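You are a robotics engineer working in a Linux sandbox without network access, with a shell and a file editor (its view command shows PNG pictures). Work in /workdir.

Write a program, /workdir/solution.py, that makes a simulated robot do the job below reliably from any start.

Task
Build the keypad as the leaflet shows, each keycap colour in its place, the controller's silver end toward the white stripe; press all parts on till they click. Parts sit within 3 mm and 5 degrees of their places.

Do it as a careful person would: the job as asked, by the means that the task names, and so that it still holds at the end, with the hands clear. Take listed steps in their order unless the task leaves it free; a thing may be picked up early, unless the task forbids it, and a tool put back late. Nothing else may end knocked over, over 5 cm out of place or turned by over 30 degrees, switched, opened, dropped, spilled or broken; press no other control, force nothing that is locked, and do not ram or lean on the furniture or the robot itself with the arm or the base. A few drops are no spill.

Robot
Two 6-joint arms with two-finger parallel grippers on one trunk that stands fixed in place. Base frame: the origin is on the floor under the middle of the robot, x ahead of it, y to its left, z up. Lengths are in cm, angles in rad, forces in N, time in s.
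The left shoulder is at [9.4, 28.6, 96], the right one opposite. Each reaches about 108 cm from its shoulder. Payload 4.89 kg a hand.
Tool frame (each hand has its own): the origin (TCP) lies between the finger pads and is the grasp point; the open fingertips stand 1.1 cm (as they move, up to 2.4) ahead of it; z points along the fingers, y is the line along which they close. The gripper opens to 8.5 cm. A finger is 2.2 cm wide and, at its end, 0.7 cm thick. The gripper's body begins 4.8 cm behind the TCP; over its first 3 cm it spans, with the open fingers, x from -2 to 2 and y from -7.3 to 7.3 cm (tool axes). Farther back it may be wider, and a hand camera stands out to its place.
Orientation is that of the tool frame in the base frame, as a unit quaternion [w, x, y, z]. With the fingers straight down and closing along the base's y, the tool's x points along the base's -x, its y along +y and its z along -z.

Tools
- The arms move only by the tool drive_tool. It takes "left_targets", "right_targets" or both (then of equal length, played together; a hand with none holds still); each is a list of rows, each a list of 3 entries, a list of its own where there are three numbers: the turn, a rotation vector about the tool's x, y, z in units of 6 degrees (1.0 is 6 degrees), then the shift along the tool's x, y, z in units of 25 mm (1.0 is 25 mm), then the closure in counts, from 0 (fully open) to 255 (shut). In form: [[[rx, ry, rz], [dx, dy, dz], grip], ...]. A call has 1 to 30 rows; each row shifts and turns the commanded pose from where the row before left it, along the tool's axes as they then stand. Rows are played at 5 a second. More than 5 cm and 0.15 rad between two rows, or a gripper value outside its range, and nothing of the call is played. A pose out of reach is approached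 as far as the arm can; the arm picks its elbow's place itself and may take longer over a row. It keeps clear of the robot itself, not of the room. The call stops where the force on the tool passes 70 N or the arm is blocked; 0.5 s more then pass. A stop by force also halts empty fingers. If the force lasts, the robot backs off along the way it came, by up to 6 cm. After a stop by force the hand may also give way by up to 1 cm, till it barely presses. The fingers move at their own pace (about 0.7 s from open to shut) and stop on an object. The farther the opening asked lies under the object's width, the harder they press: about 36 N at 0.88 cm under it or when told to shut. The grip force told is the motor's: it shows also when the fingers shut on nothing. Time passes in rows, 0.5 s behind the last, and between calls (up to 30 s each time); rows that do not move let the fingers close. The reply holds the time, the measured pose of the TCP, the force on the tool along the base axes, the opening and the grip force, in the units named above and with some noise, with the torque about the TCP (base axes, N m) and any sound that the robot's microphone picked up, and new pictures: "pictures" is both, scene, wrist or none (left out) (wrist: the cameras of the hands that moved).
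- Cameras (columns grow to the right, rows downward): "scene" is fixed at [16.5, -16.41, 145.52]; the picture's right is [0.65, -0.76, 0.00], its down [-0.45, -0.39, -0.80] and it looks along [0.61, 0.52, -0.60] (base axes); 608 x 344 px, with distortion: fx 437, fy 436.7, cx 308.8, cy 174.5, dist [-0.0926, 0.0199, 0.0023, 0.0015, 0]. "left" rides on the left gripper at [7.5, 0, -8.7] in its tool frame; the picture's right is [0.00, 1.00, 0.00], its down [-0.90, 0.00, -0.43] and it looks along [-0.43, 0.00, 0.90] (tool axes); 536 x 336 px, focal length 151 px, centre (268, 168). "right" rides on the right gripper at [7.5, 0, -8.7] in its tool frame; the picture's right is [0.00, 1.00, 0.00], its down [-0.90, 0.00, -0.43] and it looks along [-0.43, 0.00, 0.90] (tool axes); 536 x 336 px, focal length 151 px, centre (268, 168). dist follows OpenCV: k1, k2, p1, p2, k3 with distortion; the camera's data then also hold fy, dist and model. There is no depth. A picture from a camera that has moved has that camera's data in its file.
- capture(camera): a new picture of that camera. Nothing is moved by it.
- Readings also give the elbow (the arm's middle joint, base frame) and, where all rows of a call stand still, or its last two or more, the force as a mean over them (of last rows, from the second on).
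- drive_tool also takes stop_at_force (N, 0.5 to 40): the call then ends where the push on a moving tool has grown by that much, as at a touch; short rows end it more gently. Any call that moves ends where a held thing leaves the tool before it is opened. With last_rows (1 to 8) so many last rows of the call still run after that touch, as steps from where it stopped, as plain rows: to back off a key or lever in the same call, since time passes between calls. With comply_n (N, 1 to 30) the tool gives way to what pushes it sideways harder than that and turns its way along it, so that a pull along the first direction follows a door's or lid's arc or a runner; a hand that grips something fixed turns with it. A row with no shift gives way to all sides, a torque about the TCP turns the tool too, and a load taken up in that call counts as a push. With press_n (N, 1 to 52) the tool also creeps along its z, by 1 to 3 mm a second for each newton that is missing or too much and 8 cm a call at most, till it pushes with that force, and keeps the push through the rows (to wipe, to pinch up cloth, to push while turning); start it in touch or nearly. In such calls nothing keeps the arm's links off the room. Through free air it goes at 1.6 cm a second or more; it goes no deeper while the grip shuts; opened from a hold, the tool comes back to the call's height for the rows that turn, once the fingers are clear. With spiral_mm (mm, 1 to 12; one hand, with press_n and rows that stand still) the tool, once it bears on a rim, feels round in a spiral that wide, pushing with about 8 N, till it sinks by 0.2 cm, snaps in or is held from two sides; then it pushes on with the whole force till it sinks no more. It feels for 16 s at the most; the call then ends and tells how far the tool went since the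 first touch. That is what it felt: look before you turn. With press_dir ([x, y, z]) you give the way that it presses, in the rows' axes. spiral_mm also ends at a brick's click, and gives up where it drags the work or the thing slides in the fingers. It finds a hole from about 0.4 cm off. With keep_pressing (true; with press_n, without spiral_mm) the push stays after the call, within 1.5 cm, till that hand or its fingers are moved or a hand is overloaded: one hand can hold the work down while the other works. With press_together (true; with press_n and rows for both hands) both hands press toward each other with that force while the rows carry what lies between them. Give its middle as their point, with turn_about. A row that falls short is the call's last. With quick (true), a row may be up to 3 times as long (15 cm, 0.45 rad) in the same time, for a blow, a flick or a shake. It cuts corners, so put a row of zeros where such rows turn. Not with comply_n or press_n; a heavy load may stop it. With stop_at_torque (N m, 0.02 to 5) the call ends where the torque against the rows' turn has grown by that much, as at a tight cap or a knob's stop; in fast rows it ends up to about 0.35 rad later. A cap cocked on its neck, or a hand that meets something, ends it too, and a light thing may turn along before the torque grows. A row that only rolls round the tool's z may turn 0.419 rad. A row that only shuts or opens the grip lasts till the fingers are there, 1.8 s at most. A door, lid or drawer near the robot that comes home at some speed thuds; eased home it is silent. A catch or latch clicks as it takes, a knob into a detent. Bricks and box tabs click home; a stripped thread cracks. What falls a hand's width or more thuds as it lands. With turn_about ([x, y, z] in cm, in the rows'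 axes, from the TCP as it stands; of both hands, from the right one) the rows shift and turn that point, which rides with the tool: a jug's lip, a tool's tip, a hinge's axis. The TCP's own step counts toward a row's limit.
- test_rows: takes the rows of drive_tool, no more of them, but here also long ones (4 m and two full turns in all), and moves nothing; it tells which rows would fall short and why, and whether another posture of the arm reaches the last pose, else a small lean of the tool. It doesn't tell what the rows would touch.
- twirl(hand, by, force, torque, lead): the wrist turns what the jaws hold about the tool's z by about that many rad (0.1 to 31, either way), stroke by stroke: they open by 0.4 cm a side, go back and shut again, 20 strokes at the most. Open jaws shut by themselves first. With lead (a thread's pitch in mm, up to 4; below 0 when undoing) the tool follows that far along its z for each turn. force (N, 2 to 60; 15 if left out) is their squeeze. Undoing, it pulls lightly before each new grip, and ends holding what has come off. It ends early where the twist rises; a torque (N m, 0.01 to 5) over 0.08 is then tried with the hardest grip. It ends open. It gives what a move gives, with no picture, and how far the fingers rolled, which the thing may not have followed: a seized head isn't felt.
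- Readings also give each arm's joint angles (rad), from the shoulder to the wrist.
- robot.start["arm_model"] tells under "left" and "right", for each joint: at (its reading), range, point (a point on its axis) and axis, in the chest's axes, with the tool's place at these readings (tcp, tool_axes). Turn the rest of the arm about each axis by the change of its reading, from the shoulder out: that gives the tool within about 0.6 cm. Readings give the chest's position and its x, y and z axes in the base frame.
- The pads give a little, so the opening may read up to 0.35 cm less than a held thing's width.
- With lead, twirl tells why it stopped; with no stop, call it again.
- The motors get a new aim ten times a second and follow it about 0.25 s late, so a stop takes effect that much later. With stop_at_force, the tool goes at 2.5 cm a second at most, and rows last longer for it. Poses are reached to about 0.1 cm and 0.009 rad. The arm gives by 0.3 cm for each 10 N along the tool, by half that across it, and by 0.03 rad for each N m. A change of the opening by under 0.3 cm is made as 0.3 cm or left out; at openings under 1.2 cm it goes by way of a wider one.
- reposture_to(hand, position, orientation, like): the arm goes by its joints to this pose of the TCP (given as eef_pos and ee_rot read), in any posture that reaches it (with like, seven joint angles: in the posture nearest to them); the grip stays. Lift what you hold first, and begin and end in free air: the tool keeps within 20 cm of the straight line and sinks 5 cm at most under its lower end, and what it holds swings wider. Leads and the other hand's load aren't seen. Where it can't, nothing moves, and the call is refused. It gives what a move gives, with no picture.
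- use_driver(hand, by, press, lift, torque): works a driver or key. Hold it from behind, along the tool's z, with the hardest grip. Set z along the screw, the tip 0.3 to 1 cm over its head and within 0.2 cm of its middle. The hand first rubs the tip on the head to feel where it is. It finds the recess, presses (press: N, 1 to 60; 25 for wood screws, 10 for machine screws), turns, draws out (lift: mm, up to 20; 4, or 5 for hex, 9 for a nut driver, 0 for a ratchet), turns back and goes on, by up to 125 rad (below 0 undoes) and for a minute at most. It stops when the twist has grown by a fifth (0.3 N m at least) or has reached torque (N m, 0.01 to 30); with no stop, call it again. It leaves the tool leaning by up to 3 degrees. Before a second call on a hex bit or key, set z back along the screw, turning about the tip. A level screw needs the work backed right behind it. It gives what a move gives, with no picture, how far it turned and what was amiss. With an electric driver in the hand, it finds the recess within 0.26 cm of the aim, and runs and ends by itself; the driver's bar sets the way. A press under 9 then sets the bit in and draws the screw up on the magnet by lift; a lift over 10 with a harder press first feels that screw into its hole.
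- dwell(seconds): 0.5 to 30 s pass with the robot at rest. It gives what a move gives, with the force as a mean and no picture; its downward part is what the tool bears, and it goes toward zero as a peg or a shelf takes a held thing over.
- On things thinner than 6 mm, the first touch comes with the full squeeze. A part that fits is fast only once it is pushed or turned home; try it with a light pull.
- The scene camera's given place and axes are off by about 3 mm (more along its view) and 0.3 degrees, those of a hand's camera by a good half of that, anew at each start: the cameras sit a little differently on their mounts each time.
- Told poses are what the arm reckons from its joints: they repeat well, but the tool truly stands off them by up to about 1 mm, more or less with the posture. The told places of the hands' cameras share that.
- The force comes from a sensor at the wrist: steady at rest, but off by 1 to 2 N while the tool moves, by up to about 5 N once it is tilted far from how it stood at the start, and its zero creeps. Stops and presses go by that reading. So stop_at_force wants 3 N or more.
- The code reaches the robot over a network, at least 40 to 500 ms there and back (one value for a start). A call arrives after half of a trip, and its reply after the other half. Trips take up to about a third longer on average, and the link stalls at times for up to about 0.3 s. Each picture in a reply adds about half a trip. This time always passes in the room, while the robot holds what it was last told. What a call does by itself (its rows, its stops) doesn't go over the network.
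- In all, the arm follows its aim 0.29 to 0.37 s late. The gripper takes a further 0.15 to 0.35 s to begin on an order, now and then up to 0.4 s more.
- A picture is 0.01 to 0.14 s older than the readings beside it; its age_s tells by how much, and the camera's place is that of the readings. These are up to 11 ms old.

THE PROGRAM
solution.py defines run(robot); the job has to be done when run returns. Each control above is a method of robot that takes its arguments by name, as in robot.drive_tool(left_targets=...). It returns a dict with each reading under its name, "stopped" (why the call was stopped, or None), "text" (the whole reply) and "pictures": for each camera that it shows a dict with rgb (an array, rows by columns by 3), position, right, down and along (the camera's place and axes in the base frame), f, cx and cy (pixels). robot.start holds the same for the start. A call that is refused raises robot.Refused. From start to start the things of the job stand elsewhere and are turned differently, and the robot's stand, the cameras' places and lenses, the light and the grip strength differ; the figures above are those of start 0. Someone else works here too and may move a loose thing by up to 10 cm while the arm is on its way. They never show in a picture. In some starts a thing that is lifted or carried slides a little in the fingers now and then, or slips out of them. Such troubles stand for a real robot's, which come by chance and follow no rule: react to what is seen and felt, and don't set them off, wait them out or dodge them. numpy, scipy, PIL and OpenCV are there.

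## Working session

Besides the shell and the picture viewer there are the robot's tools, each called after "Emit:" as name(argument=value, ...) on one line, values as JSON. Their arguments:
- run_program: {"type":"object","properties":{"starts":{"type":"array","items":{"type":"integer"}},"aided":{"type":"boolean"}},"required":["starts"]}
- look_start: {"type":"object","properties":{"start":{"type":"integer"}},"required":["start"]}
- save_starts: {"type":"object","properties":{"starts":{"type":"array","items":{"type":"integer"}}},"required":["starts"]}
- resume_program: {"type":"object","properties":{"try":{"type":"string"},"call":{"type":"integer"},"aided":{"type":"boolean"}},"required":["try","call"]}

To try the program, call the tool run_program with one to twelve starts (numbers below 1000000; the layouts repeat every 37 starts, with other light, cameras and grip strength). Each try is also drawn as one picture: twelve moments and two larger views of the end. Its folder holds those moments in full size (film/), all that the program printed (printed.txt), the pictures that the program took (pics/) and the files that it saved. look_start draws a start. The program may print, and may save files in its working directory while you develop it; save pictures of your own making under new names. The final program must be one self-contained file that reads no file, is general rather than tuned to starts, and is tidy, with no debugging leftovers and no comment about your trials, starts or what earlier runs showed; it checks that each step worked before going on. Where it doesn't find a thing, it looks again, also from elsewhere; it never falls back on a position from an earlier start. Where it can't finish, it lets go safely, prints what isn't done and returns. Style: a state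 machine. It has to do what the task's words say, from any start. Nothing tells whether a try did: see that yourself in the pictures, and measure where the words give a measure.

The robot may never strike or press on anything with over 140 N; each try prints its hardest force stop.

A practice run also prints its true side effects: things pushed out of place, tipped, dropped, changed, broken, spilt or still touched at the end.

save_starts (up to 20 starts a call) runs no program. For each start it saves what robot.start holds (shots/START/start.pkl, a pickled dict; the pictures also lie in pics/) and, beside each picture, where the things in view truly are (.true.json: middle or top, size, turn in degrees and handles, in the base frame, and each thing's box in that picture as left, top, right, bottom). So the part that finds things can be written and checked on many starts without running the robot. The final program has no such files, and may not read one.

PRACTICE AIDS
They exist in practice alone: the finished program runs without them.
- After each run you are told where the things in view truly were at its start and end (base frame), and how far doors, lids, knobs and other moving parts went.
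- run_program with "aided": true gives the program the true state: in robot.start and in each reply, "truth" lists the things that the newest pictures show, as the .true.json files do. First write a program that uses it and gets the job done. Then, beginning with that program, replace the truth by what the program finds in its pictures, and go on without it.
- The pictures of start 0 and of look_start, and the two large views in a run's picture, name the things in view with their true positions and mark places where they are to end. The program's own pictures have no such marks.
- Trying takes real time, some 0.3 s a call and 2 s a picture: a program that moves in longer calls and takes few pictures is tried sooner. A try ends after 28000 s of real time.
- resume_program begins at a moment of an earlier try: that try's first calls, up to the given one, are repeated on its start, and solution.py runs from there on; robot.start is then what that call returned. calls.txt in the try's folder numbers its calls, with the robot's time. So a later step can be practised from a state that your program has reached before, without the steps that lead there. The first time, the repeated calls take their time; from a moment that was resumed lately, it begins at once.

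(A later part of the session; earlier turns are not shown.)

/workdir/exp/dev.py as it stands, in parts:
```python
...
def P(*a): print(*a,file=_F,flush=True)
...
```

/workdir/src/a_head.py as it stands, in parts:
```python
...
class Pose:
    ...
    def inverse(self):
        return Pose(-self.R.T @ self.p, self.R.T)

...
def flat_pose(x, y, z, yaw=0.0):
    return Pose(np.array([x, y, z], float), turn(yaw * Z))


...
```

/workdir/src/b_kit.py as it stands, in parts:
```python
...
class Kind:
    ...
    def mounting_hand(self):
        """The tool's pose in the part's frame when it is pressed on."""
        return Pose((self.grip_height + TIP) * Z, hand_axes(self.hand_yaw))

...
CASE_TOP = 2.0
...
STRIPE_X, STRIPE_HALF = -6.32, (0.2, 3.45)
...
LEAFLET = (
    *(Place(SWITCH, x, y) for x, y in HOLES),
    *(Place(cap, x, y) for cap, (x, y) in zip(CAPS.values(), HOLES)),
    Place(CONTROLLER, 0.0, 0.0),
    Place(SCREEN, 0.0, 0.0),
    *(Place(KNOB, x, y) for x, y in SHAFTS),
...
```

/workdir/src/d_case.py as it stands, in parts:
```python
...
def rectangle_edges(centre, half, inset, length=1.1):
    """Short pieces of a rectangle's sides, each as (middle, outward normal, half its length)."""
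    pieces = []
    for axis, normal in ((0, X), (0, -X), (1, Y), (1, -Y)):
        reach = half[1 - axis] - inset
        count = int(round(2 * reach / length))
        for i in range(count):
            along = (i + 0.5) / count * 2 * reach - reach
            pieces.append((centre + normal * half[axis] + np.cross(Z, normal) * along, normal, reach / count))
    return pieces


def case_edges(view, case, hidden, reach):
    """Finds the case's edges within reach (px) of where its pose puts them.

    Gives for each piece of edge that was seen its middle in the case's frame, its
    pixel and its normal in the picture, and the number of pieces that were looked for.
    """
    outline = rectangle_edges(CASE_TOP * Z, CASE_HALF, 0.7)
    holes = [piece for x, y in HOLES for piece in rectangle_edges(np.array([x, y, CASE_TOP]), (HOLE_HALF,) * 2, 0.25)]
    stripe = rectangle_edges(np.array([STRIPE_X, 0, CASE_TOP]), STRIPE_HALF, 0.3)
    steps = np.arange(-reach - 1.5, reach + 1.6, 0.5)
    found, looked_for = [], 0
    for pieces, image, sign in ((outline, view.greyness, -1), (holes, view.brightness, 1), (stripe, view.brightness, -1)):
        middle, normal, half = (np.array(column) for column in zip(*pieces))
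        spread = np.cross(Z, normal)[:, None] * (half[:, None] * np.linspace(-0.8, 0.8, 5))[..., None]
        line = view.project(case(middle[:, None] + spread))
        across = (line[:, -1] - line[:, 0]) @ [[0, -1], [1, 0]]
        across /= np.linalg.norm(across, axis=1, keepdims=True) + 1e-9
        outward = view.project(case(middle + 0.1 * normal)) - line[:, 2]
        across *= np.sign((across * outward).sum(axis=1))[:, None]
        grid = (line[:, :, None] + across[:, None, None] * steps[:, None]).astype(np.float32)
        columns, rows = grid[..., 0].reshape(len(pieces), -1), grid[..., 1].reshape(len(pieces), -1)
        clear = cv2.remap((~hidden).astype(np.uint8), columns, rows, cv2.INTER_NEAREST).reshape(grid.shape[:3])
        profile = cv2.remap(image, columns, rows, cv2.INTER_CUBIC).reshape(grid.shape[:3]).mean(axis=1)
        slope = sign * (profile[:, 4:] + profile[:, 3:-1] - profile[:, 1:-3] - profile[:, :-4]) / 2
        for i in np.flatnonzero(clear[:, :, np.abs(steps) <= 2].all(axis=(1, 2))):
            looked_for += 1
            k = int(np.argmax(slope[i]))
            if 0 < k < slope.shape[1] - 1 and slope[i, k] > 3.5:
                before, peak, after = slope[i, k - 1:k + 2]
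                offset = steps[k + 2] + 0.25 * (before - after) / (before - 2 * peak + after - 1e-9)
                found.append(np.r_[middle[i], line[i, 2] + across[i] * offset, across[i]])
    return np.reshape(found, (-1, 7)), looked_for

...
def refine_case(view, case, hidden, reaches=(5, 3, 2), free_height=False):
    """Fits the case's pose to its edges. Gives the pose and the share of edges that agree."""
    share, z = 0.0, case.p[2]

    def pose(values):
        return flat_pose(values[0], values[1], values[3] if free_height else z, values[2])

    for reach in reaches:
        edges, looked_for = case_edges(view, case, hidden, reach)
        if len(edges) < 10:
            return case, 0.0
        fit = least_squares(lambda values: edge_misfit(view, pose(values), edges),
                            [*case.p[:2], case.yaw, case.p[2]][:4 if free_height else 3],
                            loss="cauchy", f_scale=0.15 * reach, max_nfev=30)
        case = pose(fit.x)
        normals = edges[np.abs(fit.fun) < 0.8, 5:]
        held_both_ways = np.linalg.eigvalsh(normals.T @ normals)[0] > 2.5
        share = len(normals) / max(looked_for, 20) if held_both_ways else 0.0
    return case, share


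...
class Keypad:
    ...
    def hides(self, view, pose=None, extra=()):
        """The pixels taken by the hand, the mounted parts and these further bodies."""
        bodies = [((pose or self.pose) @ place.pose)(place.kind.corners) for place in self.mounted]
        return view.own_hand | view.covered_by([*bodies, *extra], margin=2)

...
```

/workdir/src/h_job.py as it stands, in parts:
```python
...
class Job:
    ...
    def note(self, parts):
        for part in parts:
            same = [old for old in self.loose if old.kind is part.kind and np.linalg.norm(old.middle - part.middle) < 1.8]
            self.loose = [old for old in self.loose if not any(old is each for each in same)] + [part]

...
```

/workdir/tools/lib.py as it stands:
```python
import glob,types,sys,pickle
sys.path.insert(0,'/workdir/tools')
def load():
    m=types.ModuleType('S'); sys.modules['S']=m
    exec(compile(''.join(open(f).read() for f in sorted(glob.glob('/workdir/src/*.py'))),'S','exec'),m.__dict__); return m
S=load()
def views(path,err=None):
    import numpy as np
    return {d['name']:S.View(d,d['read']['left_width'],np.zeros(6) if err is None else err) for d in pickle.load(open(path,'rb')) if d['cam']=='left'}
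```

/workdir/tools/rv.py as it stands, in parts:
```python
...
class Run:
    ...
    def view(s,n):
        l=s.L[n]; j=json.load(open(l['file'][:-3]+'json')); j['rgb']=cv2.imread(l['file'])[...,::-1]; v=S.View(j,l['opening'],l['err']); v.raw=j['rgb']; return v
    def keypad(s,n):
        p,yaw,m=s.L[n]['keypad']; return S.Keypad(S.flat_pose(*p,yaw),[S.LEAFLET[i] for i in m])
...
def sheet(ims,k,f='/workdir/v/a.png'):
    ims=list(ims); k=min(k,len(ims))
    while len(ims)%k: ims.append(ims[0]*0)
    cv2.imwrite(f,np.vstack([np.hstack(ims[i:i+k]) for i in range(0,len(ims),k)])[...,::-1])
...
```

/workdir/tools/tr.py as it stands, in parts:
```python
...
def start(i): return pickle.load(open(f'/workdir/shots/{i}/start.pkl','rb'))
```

View /workdir/v/a.png

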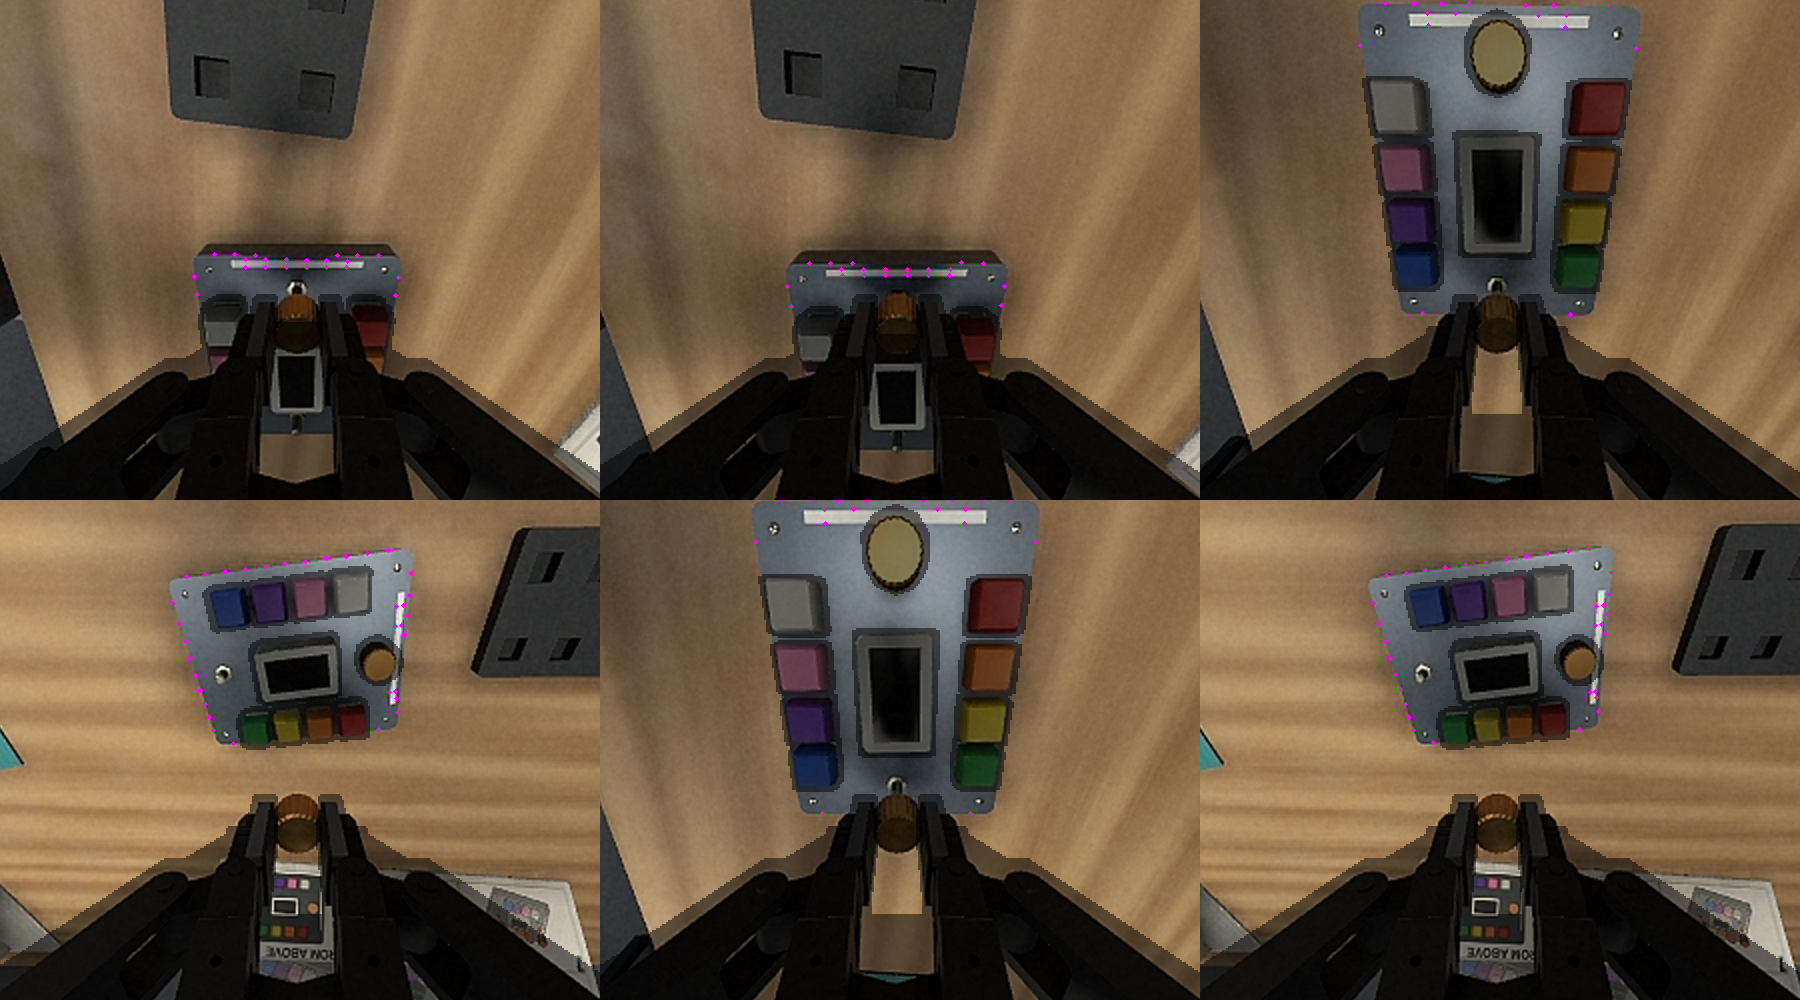

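```bash
cd /workdir && for d in runs/01[1-6]_start*; do grep -B3 -A4 -E "left the tool|thud" $d/note.txt 2>/dev/null | cut -c1-200 | sed "s|^|${d#runs/} |" ; done | head -90; grep -c . runs/016_*/note.txt
```

```text
015_start0  109  205.5 choose>APPROACH switch at (+1.1, -3.8) [86.46 23.91 74.9 ] 0.84
015_start0  109  208.9 approach>GRIP [86.48 23.78 74.9 ] tilt 0 share 0.90 wood True ERR [ 3.08 -9.52 -1.2 ] yaw 3 true tilt 0 | direct True yaw 3 lean 0>0 cost 0.3
015_start0  111  216.8 grip>CARRY w 1.41 (1.56) f 35.8 hold [0.01 0.   3.36]
015_start0    [116] STOP stopped in row 6 (left hand): the held thing left the tool; the commanded pose is now the measured one thud [81.66, 29.06, 82.19] [-0.6, -0.8, 0.0]
015_start0  115  218.7 carry SETBACK ['carry:1319', 'travel:1126', 'check:1113'] w 0.0
015_start0  116  222.1 recover>CHOOSE 
015_start0  119  222.1 choose>APPROACH switch at (+1.1, -3.8) [67.89 60.31 74.9 ] 0.79
015_start0  119  225.9 approach>GRIP [67.87 60.29 74.9 ] tilt 0 share 0.85 wood True ERR [-0.03 -0.01  0.  ] yaw 1 true tilt 0 | direct True yaw 38 lean 0>0 cost 0.5
015_start0 --
015_start0  163  312.4 choose>APPROACH switch at (+3.3, -3.8) [81.91 25.39 74.85] 1.00
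015_start0  163  318.7 approach>GRIP [81.94 25.37 74.85] tilt 35 share 0.86 wood True ERR [-1.26 -8.03 -1.25] yaw -1 true tilt 0 | direct True yaw 88 lean 35>0 cost 0.8
015_start0  167  329.5 grip>CARRY w 1.35 (1.56) f 35.9 hold [-0.05  0.    3.42]
015_start0    [172] STOP stopped in row 6 (left hand): the held thing left the tool; the commanded pose is now the measured one None [75.54, 33.41, 82.34] [-0.1, -1.2, -0.5]
015_start0  171  331.4 carry SETBACK ['carry:1319', 'travel:1126', 'check:1113'] w 0.0
015_start0  172  336.0 recover>CHOOSE 
015_start0  175  336.0 choose>APPROACH switch at (+3.3, -3.8) [74.93 33.4  76.77] 0.77
015_start0  175  345.6 approach>GRIP [75.26 33.39 76.11] tilt 72 share 0.59 wood False ERR [-0.24 -2.21  0.01] yaw 5 true tilt 0 | direct False yaw 96 lean 45>-27 cost 3.9
016_start1  109  232.2 choose>APPROACH switch at (+1.1, -3.8) [84.55 49.48 74.91] 0.87
016_start1  109  234.4 approach>GRIP [84.45 49.63 74.91] tilt 0 share 0.80 wood True ERR [-0.05  0.13  0.01] yaw -1 true tilt 0 | direct True yaw -16 lean 0>0 cost 0.1
016_start1  111  243.0 grip SETBACK ['grip:1281', 'check:1113'] w 0.77
016_start1    [116] STOP stopped in row 1 (left hand): the held thing left the tool; the commanded pose is now the measured one None [84.52, 49.62, 82.31] [-0.6, -0.3, -0.6]
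016_start1  115  245.2 recover>CHOOSE 
016_start1  118  245.2 choose>APPROACH switch at (+1.1, -3.8) [84.46 49.73 74.91] 0.87
016_start1  118  248.5 approach>GRIP [84.41 49.69 74.91] tilt 0 share 0.82 wood True ERR [-0.09  0.09  0.01] yaw 2 true tilt 0 | direct True yaw -14 lean 0>0 cost 0.1
016_start1  120  256.9 grip>CARRY w 1.39 (1.56) f 33.9 hold [0.03 0.   3.38]
016_start10  785 1703.6 choose>APPROACH knob at (+5.0, +0.0) [86.53 24.51 74.86] 1.00
016_start10  785 1705.9 approach>GRIP [86.52 24.53 74.86] tilt 0 share 0.85 wood True  | direct True yaw 3 lean 0>0 cost 0.3
016_start10  787 1715.6 grip>CARRY w 1.95 (2.02) f 28.9 hold [-0.01  0.    2.82]
016_start10    [792] STOP stopped in row 4 (left hand): the held thing left the tool; the commanded pose is now the measured one None [85.06, 26.55, 82.07] [0.1, 0.1, 0.5]
016_start10  791 1717.4 carry SETBACK ['carry:1319', 'travel:1126', 'check:1113'] w 0.0
016_start10  792 1721.0 recover>CHOOSE 
016_start10  795 1721.0 choose>APPROACH knob at (+5.0, +0.0) [86.59 27.08 75.  ] 0.68
016_start10  795 1730.9 approach>GRIP [86.72 27.11 75.  ] tilt 90 share 0.73 wood True  | direct False yaw -87 lean 45>-30 cost 4.4
016_start5  172  331.1 choose>APPROACH switch at (+3.3, -3.8) [63.31 63.61 74.9 ] 0.72
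016_start5  172  334.8 approach>GRIP [63.31 63.57 74.9 ] tilt 0 share 0.82 wood True ERR [0.01 0.07 0.  ] yaw -1 true tilt 0 | direct True yaw -4 lean 0>0 cost 0.3
016_start5  174  343.3 grip>CARRY w 1.4 (1.56) f 33.9 hold [0.03 0.   3.37]
016_start5    [179] STOP stopped in row 7 (left hand): the held thing left the tool; the commanded pose is now the measured one thud [74.47, 48.14, 82.21] [0.1, 0.2, 0.5]
016_start5  178  345.4 carry SETBACK ['carry:1319', 'travel:1126', 'check:1113'] w 0.0
016_start5  179  349.0 recover>CHOOSE 
016_start5  182  349.0 choose>APPROACH switch at (+3.3, -3.8) [87.58 66.46 74.83] 0.76
016_start5  182  360.6 approach>GRIP [87.57 66.55 74.83] tilt 140 share 0.79 wood True ERR [-0.03  0.05  0.03] yaw -1 true tilt 141 | direct False yaw -28 lean 7>-30 cost 7.4
016_start5 --
016_start5    TEXT ['hardest press of base, trunk or arm so far: 67 N', 'stops so far: 1']
016_start5  749 1395.0 recover>SET_DOWN 
016_start5    TEXT ['hardest press of base, trunk or arm so far: 67 N', 'stops so far: 1']
016_start5    [753] STOP stopped in row 5 (left hand): the held thing left the tool; the commanded pose is now the measured one None [85.37, 19.38, 82.31] [0.7, 0.4, 0.6]
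016_start5    TEXT ['hardest press of base, trunk or arm so far: 67 N', 'stops so far: 1']
016_start5  750 1398.6 set_down SETBACK ['set_down:1294', 'travel:1126', 'check:1113'] w 0.0
016_start5    TEXT ['hardest press of base, trunk or arm so far: 67 N', 'stops so far: 1']
016_start5    TEXT ['hardest press of base, trunk or arm so far: 67 N', 'stops so far: 1']
runs/016_start1/note.txt:214
runs/016_start10/note.txt:371
runs/016_start2/note.txt:159
runs/016_start3/note.txt:207
runs/016_start36/note.txt:213
runs/016_start4/note.txt:296
runs/016_start5/note.txt:1325
runs/016_start6/note.txt:211
```

```bash
cd /workdir && ls runs/016_start5 runs/016_start5/film; grep -n -E "STOP|SETBACK|direct False|set_down" runs/016_start5/note.txt | cut -c1-230 | head -40
```

```text
runs/016_start5:
calls.txt
film
film.png
looks.pkl
note.txt
pics
printed.txt
solution.py

runs/016_start5/film:
00_0s.png
01_80s.png
02_133s.png
03_261s.png
04_507s.png
05_781s.png
06_966s.png
07_1320s.png
08_1821s.png
09_2360s.png
10_2618s.png
11_2953s.png
3:   [7] STOP stopped in row 18 (left hand): the force on the tool changed by as much as was asked; the commanded pose now lies on the row's lin None [71.22, 28.97, 76.42] [-0.1, 0.2, 0.4]
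39:  97  184.9 approach>GRIP [69.95 42.62 74.76] tilt 102 share 0.79 wood True ERR [ 0.05 -0.08 -0.04] yaw 1 true tilt 91 | direct False yaw -65 lean -30>37 cost 5.2
41: 105  209.9 set_down>CHOOSE [66.18 47.56 74.85] tilt 35 yaw 90
43: 112  223.6 approach>GRIP [66.17 45.98 74.83] tilt 140 share 0.84 wood True ERR [-0.03  0.08  0.03] yaw -1 true tilt 141 | direct False yaw 89 lean -22>45 cost 6.9
45: 122  249.1 set_down>CHOOSE [64.62 47.32 74.77] tilt 72 yaw -0
47: 129  256.0 approach>GRIP [64.61 47.38 74.77] tilt 72 share 0.83 wood True ERR [ 0.01  0.08 -0.03] yaw 1 true tilt 73 | direct False yaw 2 lean -30>42 cost 3.4
49: 137  281.1 set_down>CHOOSE [63.94 53.88 74.9 ] tilt 0 yaw 90
65:   [179] STOP stopped in row 7 (left hand): the held thing left the tool; the commanded pose is now the measured one thud [74.47, 48.14, 82.21] [0.1, 0.2, 0.5]
66: 178  345.4 carry SETBACK ['carry:1319', 'travel:1126', 'check:1113'] w 0.0
69: 182  360.6 approach>GRIP [87.57 66.55 74.83] tilt 140 share 0.79 wood True ERR [-0.03  0.05  0.03] yaw -1 true tilt 141 | direct False yaw -28 lean 7>-30 cost 7.4
71: 190  384.6 set_down>CHOOSE [82.21 66.08 74.76] tilt 102 yaw 90
73: 197  391.1 approach>GRIP [82.2  66.1  74.76] tilt 102 share 0.84 wood True ERR [-0.    0.1  -0.04] yaw 2 true tilt 102 | direct False yaw 91 lean 45>-22 cost 5.3
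75:   [203] STOP stopped in row 6 (left hand): the arm was blocked (forearm on something outside); the commanded pose is now the measured one None [82.41, 65.75, 79.67] [2.4, -0.6, -1.7]
77: 201  398.8 grip SETBACK ['grip:1270', 'check:1113'] w 2.77
84: 206  413.5 approach>GRIP [82.2  66.1  74.76] tilt 102 share 0.82 wood True ERR [-0.    0.1  -0.04] yaw 1 true tilt 102 | direct False yaw -90 lean -22>45 cost 5.3
96: 214  439.9 set_down>CHOOSE [80.98 65.81 74.85] tilt 35 yaw -90
100: 221  450.9 approach>GRIP [80.95 65.85 74.85] tilt 35 share 0.82 wood True ERR [0.05 0.05 0.05] yaw -1 true tilt 38 | direct False yaw 89 lean 30>-5 cost 3.1
112: 229  476.8 set_down>CHOOSE [80.25 66.1  74.9 ] tilt 0 yaw -90
217: 320  653.5 approach>GRIP [98.43 25.35 74.62] tilt 0 share 0.87 wood True ERR [0.03 0.05 0.02] yaw 1 true tilt 0 | direct False yaw 3 lean -7>-7 cost 2.7
229: 326  673.3 set_down>CHOOSE [83.75 19.48 74.62] tilt 0 yaw 0
312: 385  862.2 carry SETBACK ['carry:1334'] w 1.8
321: 426  874.9 set_down>CHOOSE [85.3  19.33 74.62] tilt 0 yaw -0
354: 439  948.9 carry SETBACK ['carry:1334'] w 1.8
363: 480  961.5 set_down>CHOOSE [85.01 19.3  74.62] tilt 0 yaw 0
396: 493 1036.0 carry SETBACK ['carry:1334'] w 1.8
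405: 534 1049.0 set_down>CHOOSE [85.14 19.33 74.62] tilt 0 yaw 0
438: 547 1123.5 carry SETBACK ['carry:1334'] w 1.8
447: 588 1136.3 set_down>CHOOSE [85.08 19.32 74.62] tilt 0 yaw 0
480: 601 1211.8 carry SETBACK ['carry:1334'] w 1.8
489: 642 1226.1 set_down>CHOOSE [85.1  19.31 74.62] tilt 0 yaw 90
522: 655 1302.2 carry SETBACK ['carry:1334'] w 1.8
531: 696 1317.0 set_down>CHOOSE [85.13 19.3  74.62] tilt 0 yaw 90
564: 709 1393.4 carry SETBACK ['carry:1334'] w 1.8
568:   [753] STOP stopped in row 5 (left hand): the held thing left the tool; the commanded pose is now the measured one None [85.37, 19.38, 82.31] [0.7, 0.4, 0.6]
570: 750 1398.6 set_down SETBACK ['set_down:1294', 'travel:1126', 'check:1113'] w 0.0
658:   [843] STOP stopped in row 4 (left hand): the force on the tool changed by as much as was asked; the commanded pose now lies on the row's line None [70.48, 17.04, 77.42] [0.5, 0.6, 1.9]
662: 838 1586.3 set_down>CHOOSE [70.45 17.03 74.97] tilt 0 yaw 0
697: 867 1672.2 set_down>CHOOSE [69.21 16.63 74.97] tilt 0 yaw 0
749: 897 1778.6 carry SETBACK ['carry:1334'] w 1.94
758: 938 1791.6 set_down>CHOOSE [83.24 17.45 74.87] tilt 0 yaw -0
```

```bash
cd /workdir && sed -n 200,206p runs/016_start5/calls.txt | cut -c1-400; ls shots | head -50 | tr '\n' ' '; python - <<'E'
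import pickle,json,numpy as np
d=pickle.load(open('/workdir/shots/5/start.pkl','rb'))
print(d.keys()); print(json.dumps(d['arm_model']['left'],default=lambda a:np.round(a,2).tolist()))
for k in d:
    if k not in('pictures','arm_model','text'): print(k,d[k])
E
```

```text
200 391.1 s drive_tool
201 391.2 s capture
202 396.3 s drive_tool
203 398.8 s drive_tool
204 400.3 s drive_tool
205 404.0 s drive_tool
206 404.2 s capture
0 1 10 11 12 13 14 15 16 17 18 19 2 20 21 22 23 24 25 26 27 28 29 3 30 31 32 33 34 35 36 4 5 6 7 8 9 dict_keys(['stopped', 'text', 'clock', 'left_eef_pos', 'left_ee_rot', 'left_contact_force', 'left_ft_torque', 'left_width', 'left_finger_force', 'left_joint angles', 'left_elbow', 'right_eef_pos', 'right_ee_rot', 'right_contact_force', 'right_ft_torque', 'right_width', 'right_finger_force', 'right_joint angles', 'right_elbow', 'chest position', 'chest axes', 'pictures', 'arm_model'])
{"at": [-0.56444, 0.09128, 0.0, 1.83993, 1.93156, 1.57062, -0.56426], "range": [[-2.96706, 2.96706], [-1.65806, 1.95477], [0.0, 0.0], [0.03491, 2.86234], [-1.15192, 4.76475], [-2.96706, 2.96706], [-3.05433, 3.05433]], "point": [[6.0, 42.0, 0.0], [13.38, 30.34, 0.0], [13.38, 30.34, 0.0], [9.65, 43.48, 42.32], [40.64, 63.1, 28.5], [47.43, 52.37, 28.5], [55.89, 57.72, 18.51]], "axis": [[0.0, 0.0, -1.0], [-0.5349, 0.8449, 0.0], [0.0, 0.0, 0.0], [-0.5349, 0.8449, 0.0], [0.5349, -0.8449, 0.0], [0.8449, 0.5349, 0.0005], [-0.0005, -0.0001, 1.0]], "slides": [false, false, false, false, false, false, false], "tcp": [55.9, 57.72, 4.3], "tool_axes": [[-1.0, -0.0002, -0.0005], [-0.0002, 1.0, 0.0001], [0.0005, 0.0001, -1.0]]}
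stopped None
clock 0.0
left_eef_pos [55.91, 57.71, 100.31]
left_ee_rot [0.0, 0.0, 1.0, 0.0]
left_contact_force [0.0, 0.0, 0.0]
left_ft_torque [0.0, 0.0, 0.0]
left_width 8.53
left_finger_force 0.1
left_joint angles [-0.564, 0.091, 0.0, 1.84, 1.932, 1.571, -0.564]
left_elbow [9.71, 43.51, 138.31]
right_eef_pos [56.0, -2.26, 106.56]
right_ee_rot [0.0, 0.001, 1.0, 0.001]
right_contact_force [0.0, 0.0, 0.0]
right_ft_torque [0.0, 0.0, 0.0]
right_width 8.53
right_finger_force 0.0
right_joint angles [0.461, 0.326, 0.0, 1.386, 1.714, 1.571, 0.461]
right_elbow [17.9, -35.3, 136.3]
chest position [0.01, 0.0, 96.01]
chest axes [[1.0, -0.0004, 0.0], [0.0004, 1.0, 0.0], [0.0, 0.0, 1.0]]
```

```bash
cd /workdir && python - <<'E'
import cv2,glob,numpy as np
fs=[glob.glob(f'shots/{s}/pics/*scene.png')[0] for s in (5,10)]+['runs/016_start5/film/04_507s.png','runs/016_start10/film/'+sorted(__import__('os').listdir('runs/016_start10/film'))[-1]]
ims=[cv2.resize(cv2.imread(f),(760,430)) for f in fs]
cv2.imwrite('v/a.png',np.vstack([np.hstack(ims[:2]),np.hstack(ims[2:])]))
E
```

```text
(no output)
```

View /workdir/v/a.png

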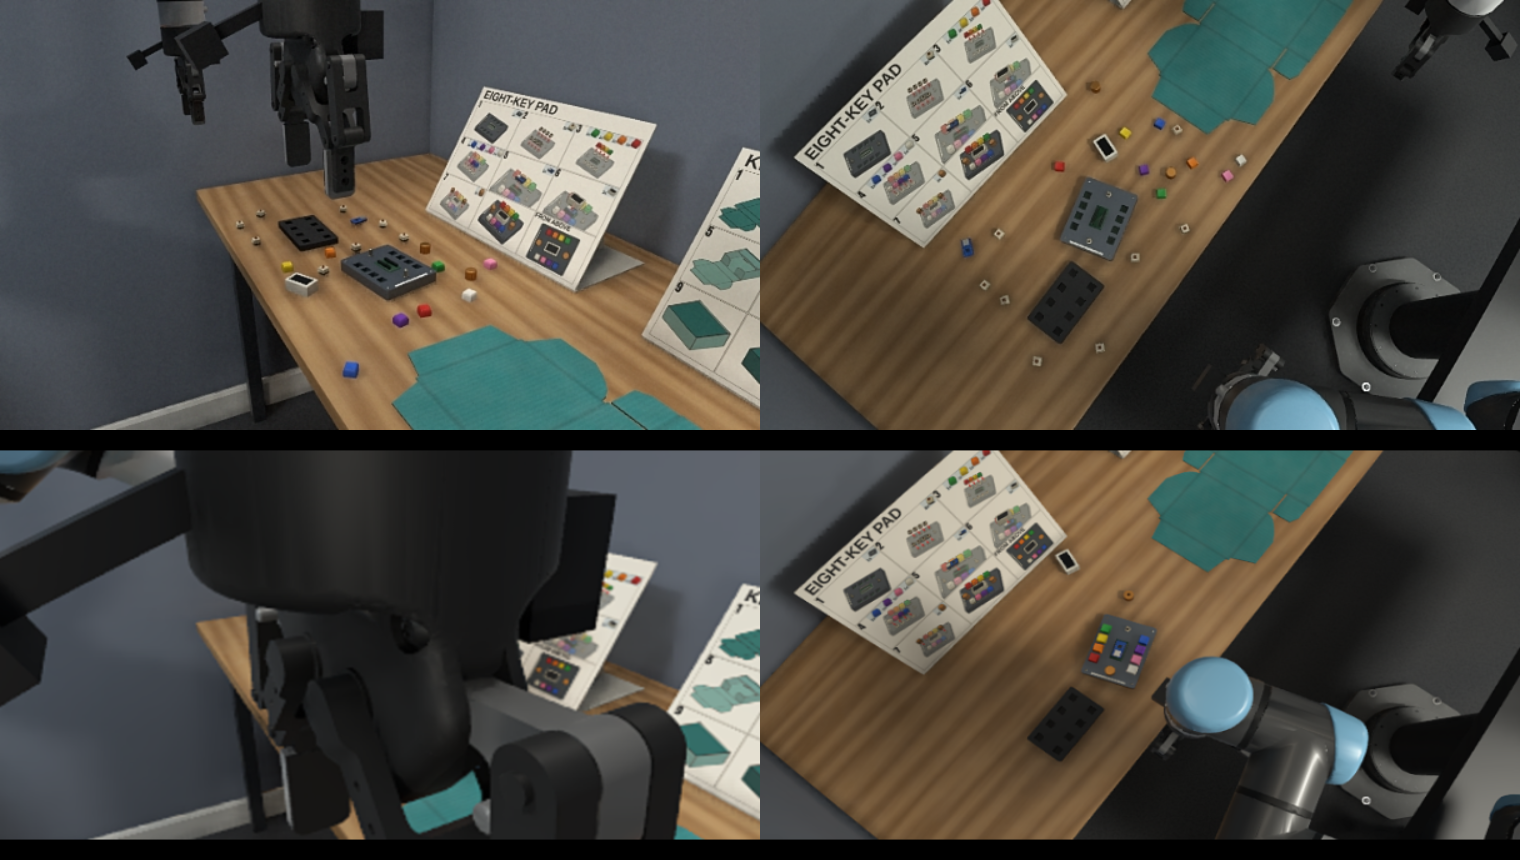

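```bash
cd /workdir && cat > tools/t18.py <<'E'
import pickle,numpy as np,cv2,json,glob
def plane(pic,px,z):
    K=np.array([[pic['f'],0,pic['cx']],[0,pic.get('fy',pic['f']),pic['cy']],[0,0,1.]])
    u=cv2.undistortPoints(np.array([[px]],float),K,np.array(pic.get('dist',[0]*5),float))[0,0]
    r=np.array(pic['right'])*u[0]+np.array(pic['down'])*u[1]+np.array(pic['along']); p=np.array(pic['position'])
    return (p+r*(z-p[2])/r[2]).round(1)
p=pickle.load(open('shots/5/start.pkl','rb'))['pictures']['scene']
for px,z in (((197,190),74),((435,154),74),((270,408),0),((200,428),0)): print(px,plane(p,np.array(px)/1.25,z))
p=pickle.load(open('shots/10/start.pkl','rb'))['pictures']['scene']
for px,z in (((0,335),74),((115,428),74),((0,195),74)): print(px,plane(p,np.array(px)/1.25,z))
# top views of all layouts on the bench plane
ims=[]
for s in range(0,37,3):
    pic=pickle.load(open(f'shots/{s}/start.pkl','rb'))['pictures']['scene']
    ys,xs=np.meshgrid(np.arange(120,-10,-.4),np.arange(135,45,-.4)); P=np.stack([xs,ys,xs*0+74],-1)-pic['position']
    L=P@np.array([pic['right'],pic['down'],pic['along']]).T
    K=np.array([[pic['f'],0,pic['cx']],[0,pic.get('fy',pic['f']),pic['cy']],[0,0,1.]])
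    uv=cv2.projectPoints(L.reshape(-1,3),np.zeros(3),np.zeros(3),K,np.array(pic.get('dist',[0]*5),float))[0].reshape(*xs.shape,2).astype(np.float32)
    im=cv2.remap(pic['rgb'],uv[...,0],uv[...,1],cv2.INTER_LINEAR)
    for y in (100,90,80): cv2.line(im,(int((120-y)/.4),0),(int((120-y)/.4),224),(255,255,0),1)
    cv2.line(im,(0,int(35/.4)),(324,int(35/.4)),(255,255,0),1); cv2.putText(im,str(s),(4,16),0,.55,(255,255,255),1); ims.append(im)
ims=ims[:12]
cv2.imwrite('v/a.png',np.vstack([np.hstack(ims[i:i+4]) for i in (0,4,8)])[...,::-1])
E
python tools/t18.py
```

```text
(197, 190) [59.7 93.6 74. ]
(435, 154) [130.4  92.   74. ]
(270, 408) [71.7 91.7  0. ]
(200, 428) [50.2 93.   0. ]
(0, 335) [123.7  95.1  74. ]
(115, 428) [93.6 93.3 74. ]
(0, 195) [144.4  75.1  74. ]
```

View /workdir/v/a.png

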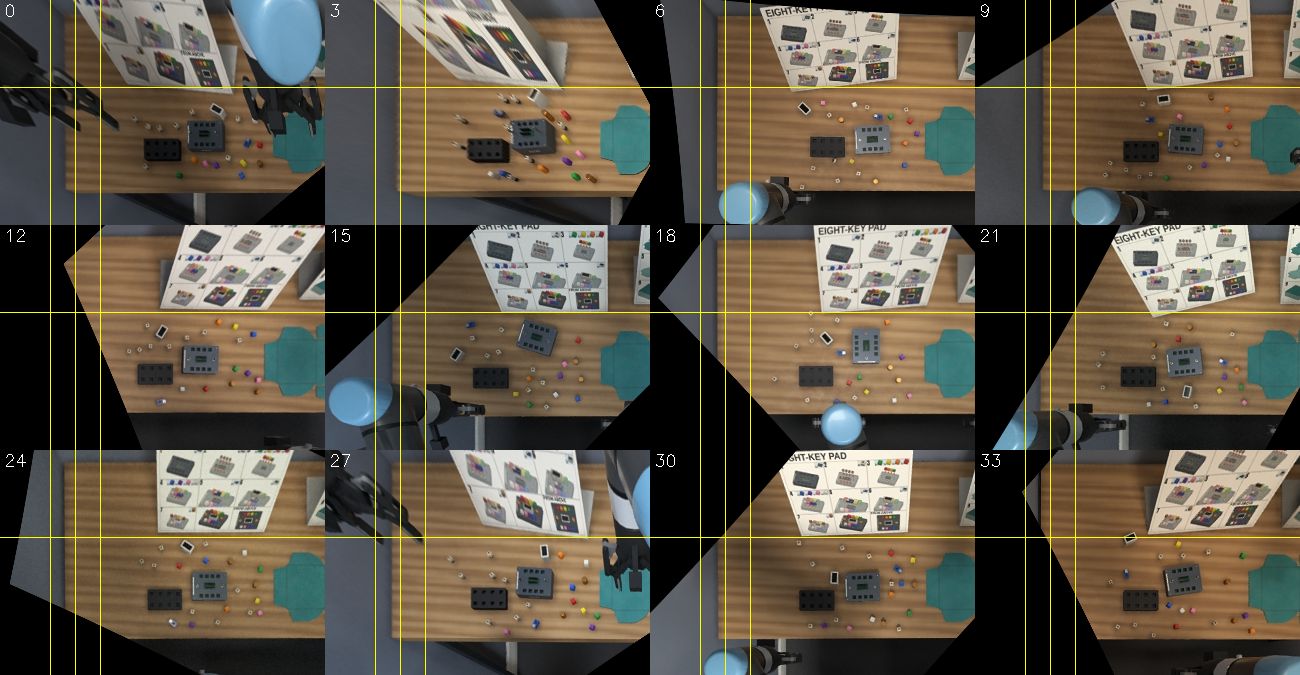

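```bash
cd /workdir
cat > tools/t19.py <<'E'
import glob,re,collections,numpy as np,pickle
np.set_printoptions(precision=2,suppress=True,linewidth=200)
D=collections.defaultdict(list)
for d in sorted(glob.glob('runs/01[56]_*')):
    kind=None;last=None;jumps=[];first=None
    for l in open(d+'/note.txt'):
        m=re.search(r'choose>APPROACH (.*?) at',l)
        if m: kind=m.group(1).split()[-1]
        m=re.search(r"press 25 3 at \[(.*?)\] (\S+).*?\[' \[(.*?)\]'\]",l)
        if m: D[kind].append((*eval(m.group(3)),m.group(2)=='snap'))
        m=re.search(r' case \[(.*?)\]',l)
        if m:
            p=np.array(m.group(1).split(),float); first=p if first is None else first
            if last is not None and np.linalg.norm(p-last)>1: jumps.append(p-last)
            last=p
    print(d,'case went',last-first,'jumps',jumps)
for k,v in D.items():
    v=np.array(v); print(k,len(v),'snap',v[:,3].sum(),'dz',np.sort(v[:,2])[::max(1,len(v)//16)],'side',np.quantile(np.hypot(v[:,0],v[:,1]),[.1,.5,.9]))
# mover events
for d in sorted(glob.glob('runs/016_*')):
    L=pickle.load(open(d+'/looks.pkl','rb')); pos={}
    ev=[]
    for l in L:
        for t in l['truth'] or []:
            if t['name']=='key switch': continue
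            c=np.array(t['centre']); 
            if t['name']=='brass knob': continue
            if t['name'] in pos and np.linalg.norm(c-pos[t['name']])>1.5 and c[2]<76 and abs(pos[t['name']][2]-c[2])<.5: ev.append((l['n'],l['state'],t['name'],(c-pos[t['name']])[:2].round(1).tolist()))
            pos[t['name']]=c
    print(d,ev[:3])
E
python tools/t19.py; grep -h -B3 -A1 "push_home" runs/01[56]_*/note.txt | grep -E "press|push_home" | cut -c1-190 | head -30
```

```text
runs/015_start0 case went [-1.09 -0.05] jumps []
runs/016_start1 case went [-1.78 -1.67] jumps []
runs/016_start10 case went [-3.34 -1.62] jumps [array([-1.03,  0.21])]
runs/016_start2 case went [-2.07 -1.71] jumps []
runs/016_start3 case went [-1.81 -0.69] jumps []
runs/016_start36 case went [-2.18 -0.98] jumps [array([-1.06, -0.01])]
runs/016_start4 case went [-1.53 -0.8 ] jumps []
runs/016_start5 case went [-3.01 -2.39] jumps [array([-0.99, -0.55]), array([-1.44, -1.1 ])]
runs/016_start6 case went [-2.39 -0.9 ] jumps []
switch 70 snap 70.0 dz [-0.51 -0.5  -0.13 -0.12 -0.11 -0.11 -0.11 -0.1  -0.1  -0.1  -0.09 -0.09 -0.09 -0.08 -0.08 -0.08 -0.07 -0.07] side [0.02 0.04 0.33]
keycap 72 snap 68.0 dz [-0.16 -0.14 -0.14 -0.12 -0.11 -0.11 -0.11 -0.11 -0.11 -0.11 -0.11 -0.1  -0.1  -0.1  -0.1  -0.1  -0.1  -0.04] side [0.14 0.3  0.52]
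controller 9 snap 7.0 dz [-0.45 -0.45 -0.41 -0.2  -0.12 -0.11 -0.1  -0.04  0.01] side [0.13 0.25 0.42]
screen 12 snap 7.0 dz [-1.33 -1.23 -0.68 -0.13 -0.13 -0.12 -0.12 -0.11 -0.11 -0.11  0.02  0.03] side [0.25 0.41 0.7 ]
knob 11 snap 11.0 dz [-1.78 -1.76 -1.45 -1.33 -1.31 -1.18 -1.05 -0.69 -0.68 -0.44 -0.2 ] side [0.04 0.13 0.22]
runs/016_start1 []
runs/016_start10 [(193, 'approach', 'keypad screen', [9.6, 0.3])]
runs/016_start2 []
runs/016_start3 []
runs/016_start36 []
runs/016_start4 []
runs/016_start5 []
runs/016_start6 []
   [214] press 25 3 at [67.05 29.87 79.52] None  [' [-0.75, -0.24, 0.0]'] F [1.9, -10.8, 10.8] w 1.8
   [220] press 33 None at [67.18 29.78 80.32] snap  [] F [-5.7, -1.0, 32.4] w 0.0
 214  439.9 push_home>CHOOSE 
   [276] press 25 3 at [74.43 33.54 78.97] None it sank and bears again, or is held from two  [' [-0.19, -0.35, -0.04]'] F [-0.9, 0.0, 3.0] w 1.88
   [282] press 33 None at [74.78 33.9  79.69] snap  [] F [-9.6, 1.8, 32.2] w 0.0
 276  599.2 push_home>CHOOSE 
```

```bash
cd /workdir && cp -r src src_016 && python - <<'E'
import re
p='src/d_case.py'; s=open(p).read()
s=s.replace('''        count = int(round(2 * reach / length))
''','''        count = max(int(round(2 * reach / length)), 1)
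''')
s=s.replace("stripe = rectangle_edges(np.array([STRIPE_X, 0, CASE_TOP]), STRIPE_HALF, 0.3)","stripe = rectangle_edges(np.array([STRIPE_X, 0, CASE_TOP]), STRIPE_HALF, 0.1)")
s=s.replace("for i in np.flatnonzero(clear[:, :, np.abs(steps) <= 2].all(axis=(1, 2))):","for i in np.flatnonzero(clear[:, :, np.abs(steps) <= 1].all(axis=(1, 2))):")
s=s.replace("[0] > 2.5","[0] > 1.7")
open(p,'w').write(s)
E
cat > tools/t20.py <<'E'
from rv import *
import collections
for tag in sys.argv[1:]:
    R=Run(tag); seen=set(); out=collections.defaultdict(list); cnt=collections.Counter()
    for n,l in R.L.items():
        if l['state']!='carry': continue
        m=len(l['keypad'][2]); v=R.view(n)
        if v.tool.p[2]>84: continue
        cnt[m]+=1
        if cnt[m]>3: continue
        k=R.keypad(n); kind=S.LEAFLET[min(m,19)].kind
        body=(v.tool@kind.mounting_hand.inverse())(1.2*kind.corners)
        hid=k.hides(v,extra=[body]); g=S.flat_pose(*(k.pose.p+(0.15,-0.15,0)),k.pose.yaw+0.01)
        p,sh=S.refine_case(v,g,hid); e,c=S.case_edges(v,p,hid,2)
        t=[t for t in l['truth'] or [] if t['name']=='keypad case']
        ref=np.array(t[0]['centre'][:2]) if t else k.pose.p[:2]
        out[m].append((sh,np.linalg.norm(p.p[:2]-ref),len(e),np.linalg.eigvalsh(e[:,5:].T@e[:,5:])[0]))
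    print(tag,' '.join(f"{m}:{min(x[0] for x in o):.2f}/{max(x[1] for x in o):.2f}/{min(x[2] for x in o)}/{min(x[3] for x in o):.1f}" for m,o in out.items() if m in(0,7,11,14,15,16,17,18,19)), 'worst',round(min(x[0] for o in out.values() for x in o),2))
E
python tools/t20.py 016_start1 016_start3 016_start4 016_start5 016_start10 016_start36 016_start2
```

```text
016_start1 0:0.94/0.08/47/16.0 7:1.00/0.09/43/18.0 11:1.00/0.09/44/18.4 14:1.00/0.09/32/8.8 15:1.00/0.06/35/10.8 16:1.00/0.12/28/5.8 17:0.87/0.16/36/12.7 18:0.74/0.09/22/5.9 19:1.00/0.10/24/3.9 worst 0.74
016_start3 0:0.98/0.15/48/15.4 7:1.00/0.13/44/18.5 11:0.90/0.08/18/7.1 14:1.00/0.12/31/8.8 15:1.00/0.07/33/10.8 16:1.00/0.10/28/5.8 17:0.86/0.13/33/12.7 18:0.85/0.12/23/5.9 19:1.00/0.09/23/3.9 worst 0.48
016_start4 0:0.94/0.07/63/26.1 7:0.90/0.07/18/6.9 11:0.90/0.12/18/7.0 14:0.70/0.07/14/4.9 15:0.65/0.10/13/3.8 16:0.90/0.08/18/3.9 17:0.86/0.07/36/12.7 18:0.00/0.30/5/1.1 worst 0.0
016_start5 0:0.96/0.02/60/24.4 7:0.95/0.07/19/7.3 11:0.90/0.11/18/7.0 14:0.70/0.05/14/4.9 15:0.65/0.09/13/3.8 16:0.75/0.05/16/2.9 17:0.66/1.16/30/6.7 18:0.80/0.12/16/3.9 worst 0.65
016_start10 0:0.80/0.14/46/16.9 7:0.93/0.07/19/7.3 11:0.00/0.63/9/-0.0 14:1.00/0.13/31/8.8 15:1.00/0.13/35/10.8 16:0.80/0.05/18/3.9 17:0.50/0.21/12/4.9 18:1.00/0.12/24/3.9 worst 0.0
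016_start36 0:0.96/0.11/64/26.9 7:0.90/0.09/18/7.0 11:0.90/0.17/18/7.1 14:0.70/0.16/14/4.9 15:0.65/0.16/13/3.8 16:0.80/0.12/16/3.9 17:0.85/0.09/36/12.6 18:0.00/0.70/13/1.0 worst 0.0
016_start2 0:0.96/0.02/61/24.7 7:1.00/0.07/43/18.2 11:0.90/0.08/18/7.0 14:0.70/0.04/14/4.9 15:1.00/0.05/34/10.8 16:0.85/0.12/17/2.9 17:0.83/0.11/35/11.7 18:0.00/0.83/13/1.0 19:1.00/0.03/24/3.9 worst 0.0
```

```bash
cd /workdir && cat > tools/t21.py <<'E'
from rv import *
ims=[]
for tag,M in (('016_start4',18),('016_start10',11),('016_start10',17),('016_start5',17),('016_start36',18),('016_start5',15),('016_start5',16),('016_start3',None)):
    R=Run(tag); best=None; cnt=collections.Counter()
    for n,l in R.L.items():
        if l['state']!='carry': continue
        m=len(l['keypad'][2]); cnt[m]+=1
        if (M is not None and m!=M) or cnt[m]>3: continue
        v=R.view(n)
        if v.tool.p[2]>84: continue
        k=R.keypad(n); kind=S.LEAFLET[min(m,19)].kind
        hid=k.hides(v,extra=[(v.tool@kind.mounting_hand.inverse())(1.2*kind.corners)]); g=S.flat_pose(*(k.pose.p+(0.15,-0.15,0)),k.pose.yaw+0.01)
        p,sh=S.refine_case(v,g,hid)
        if best is None or sh<best[0]: best=(sh,n,v,p,hid,m)
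    sh,n,v,p,hid,m=best; e,c=S.case_edges(v,p,hid,2)
    im=cv2.resize(v.raw,None,fx=2,fy=2,interpolation=cv2.INTER_CUBIC)
    for r in e: cv2.circle(im,(int(r[3]*2+.5),int(r[4]*2+.5)),2,(255,0,255),-1)
    im[cv2.resize(hid.astype(np.uint8),None,fx=2,fy=2)>0]//=2
    im=np.ascontiguousarray(im[170:520,336:736]); cv2.putText(im,f'{tag[4:]} {n} m{m} {sh:.2f} {len(e)}/{c}',(4,16),0,.55,(255,255,0),1); ims.append(im)
sheet(ims,4)
E
python tools/t21.py
```

```text
(no output)
```

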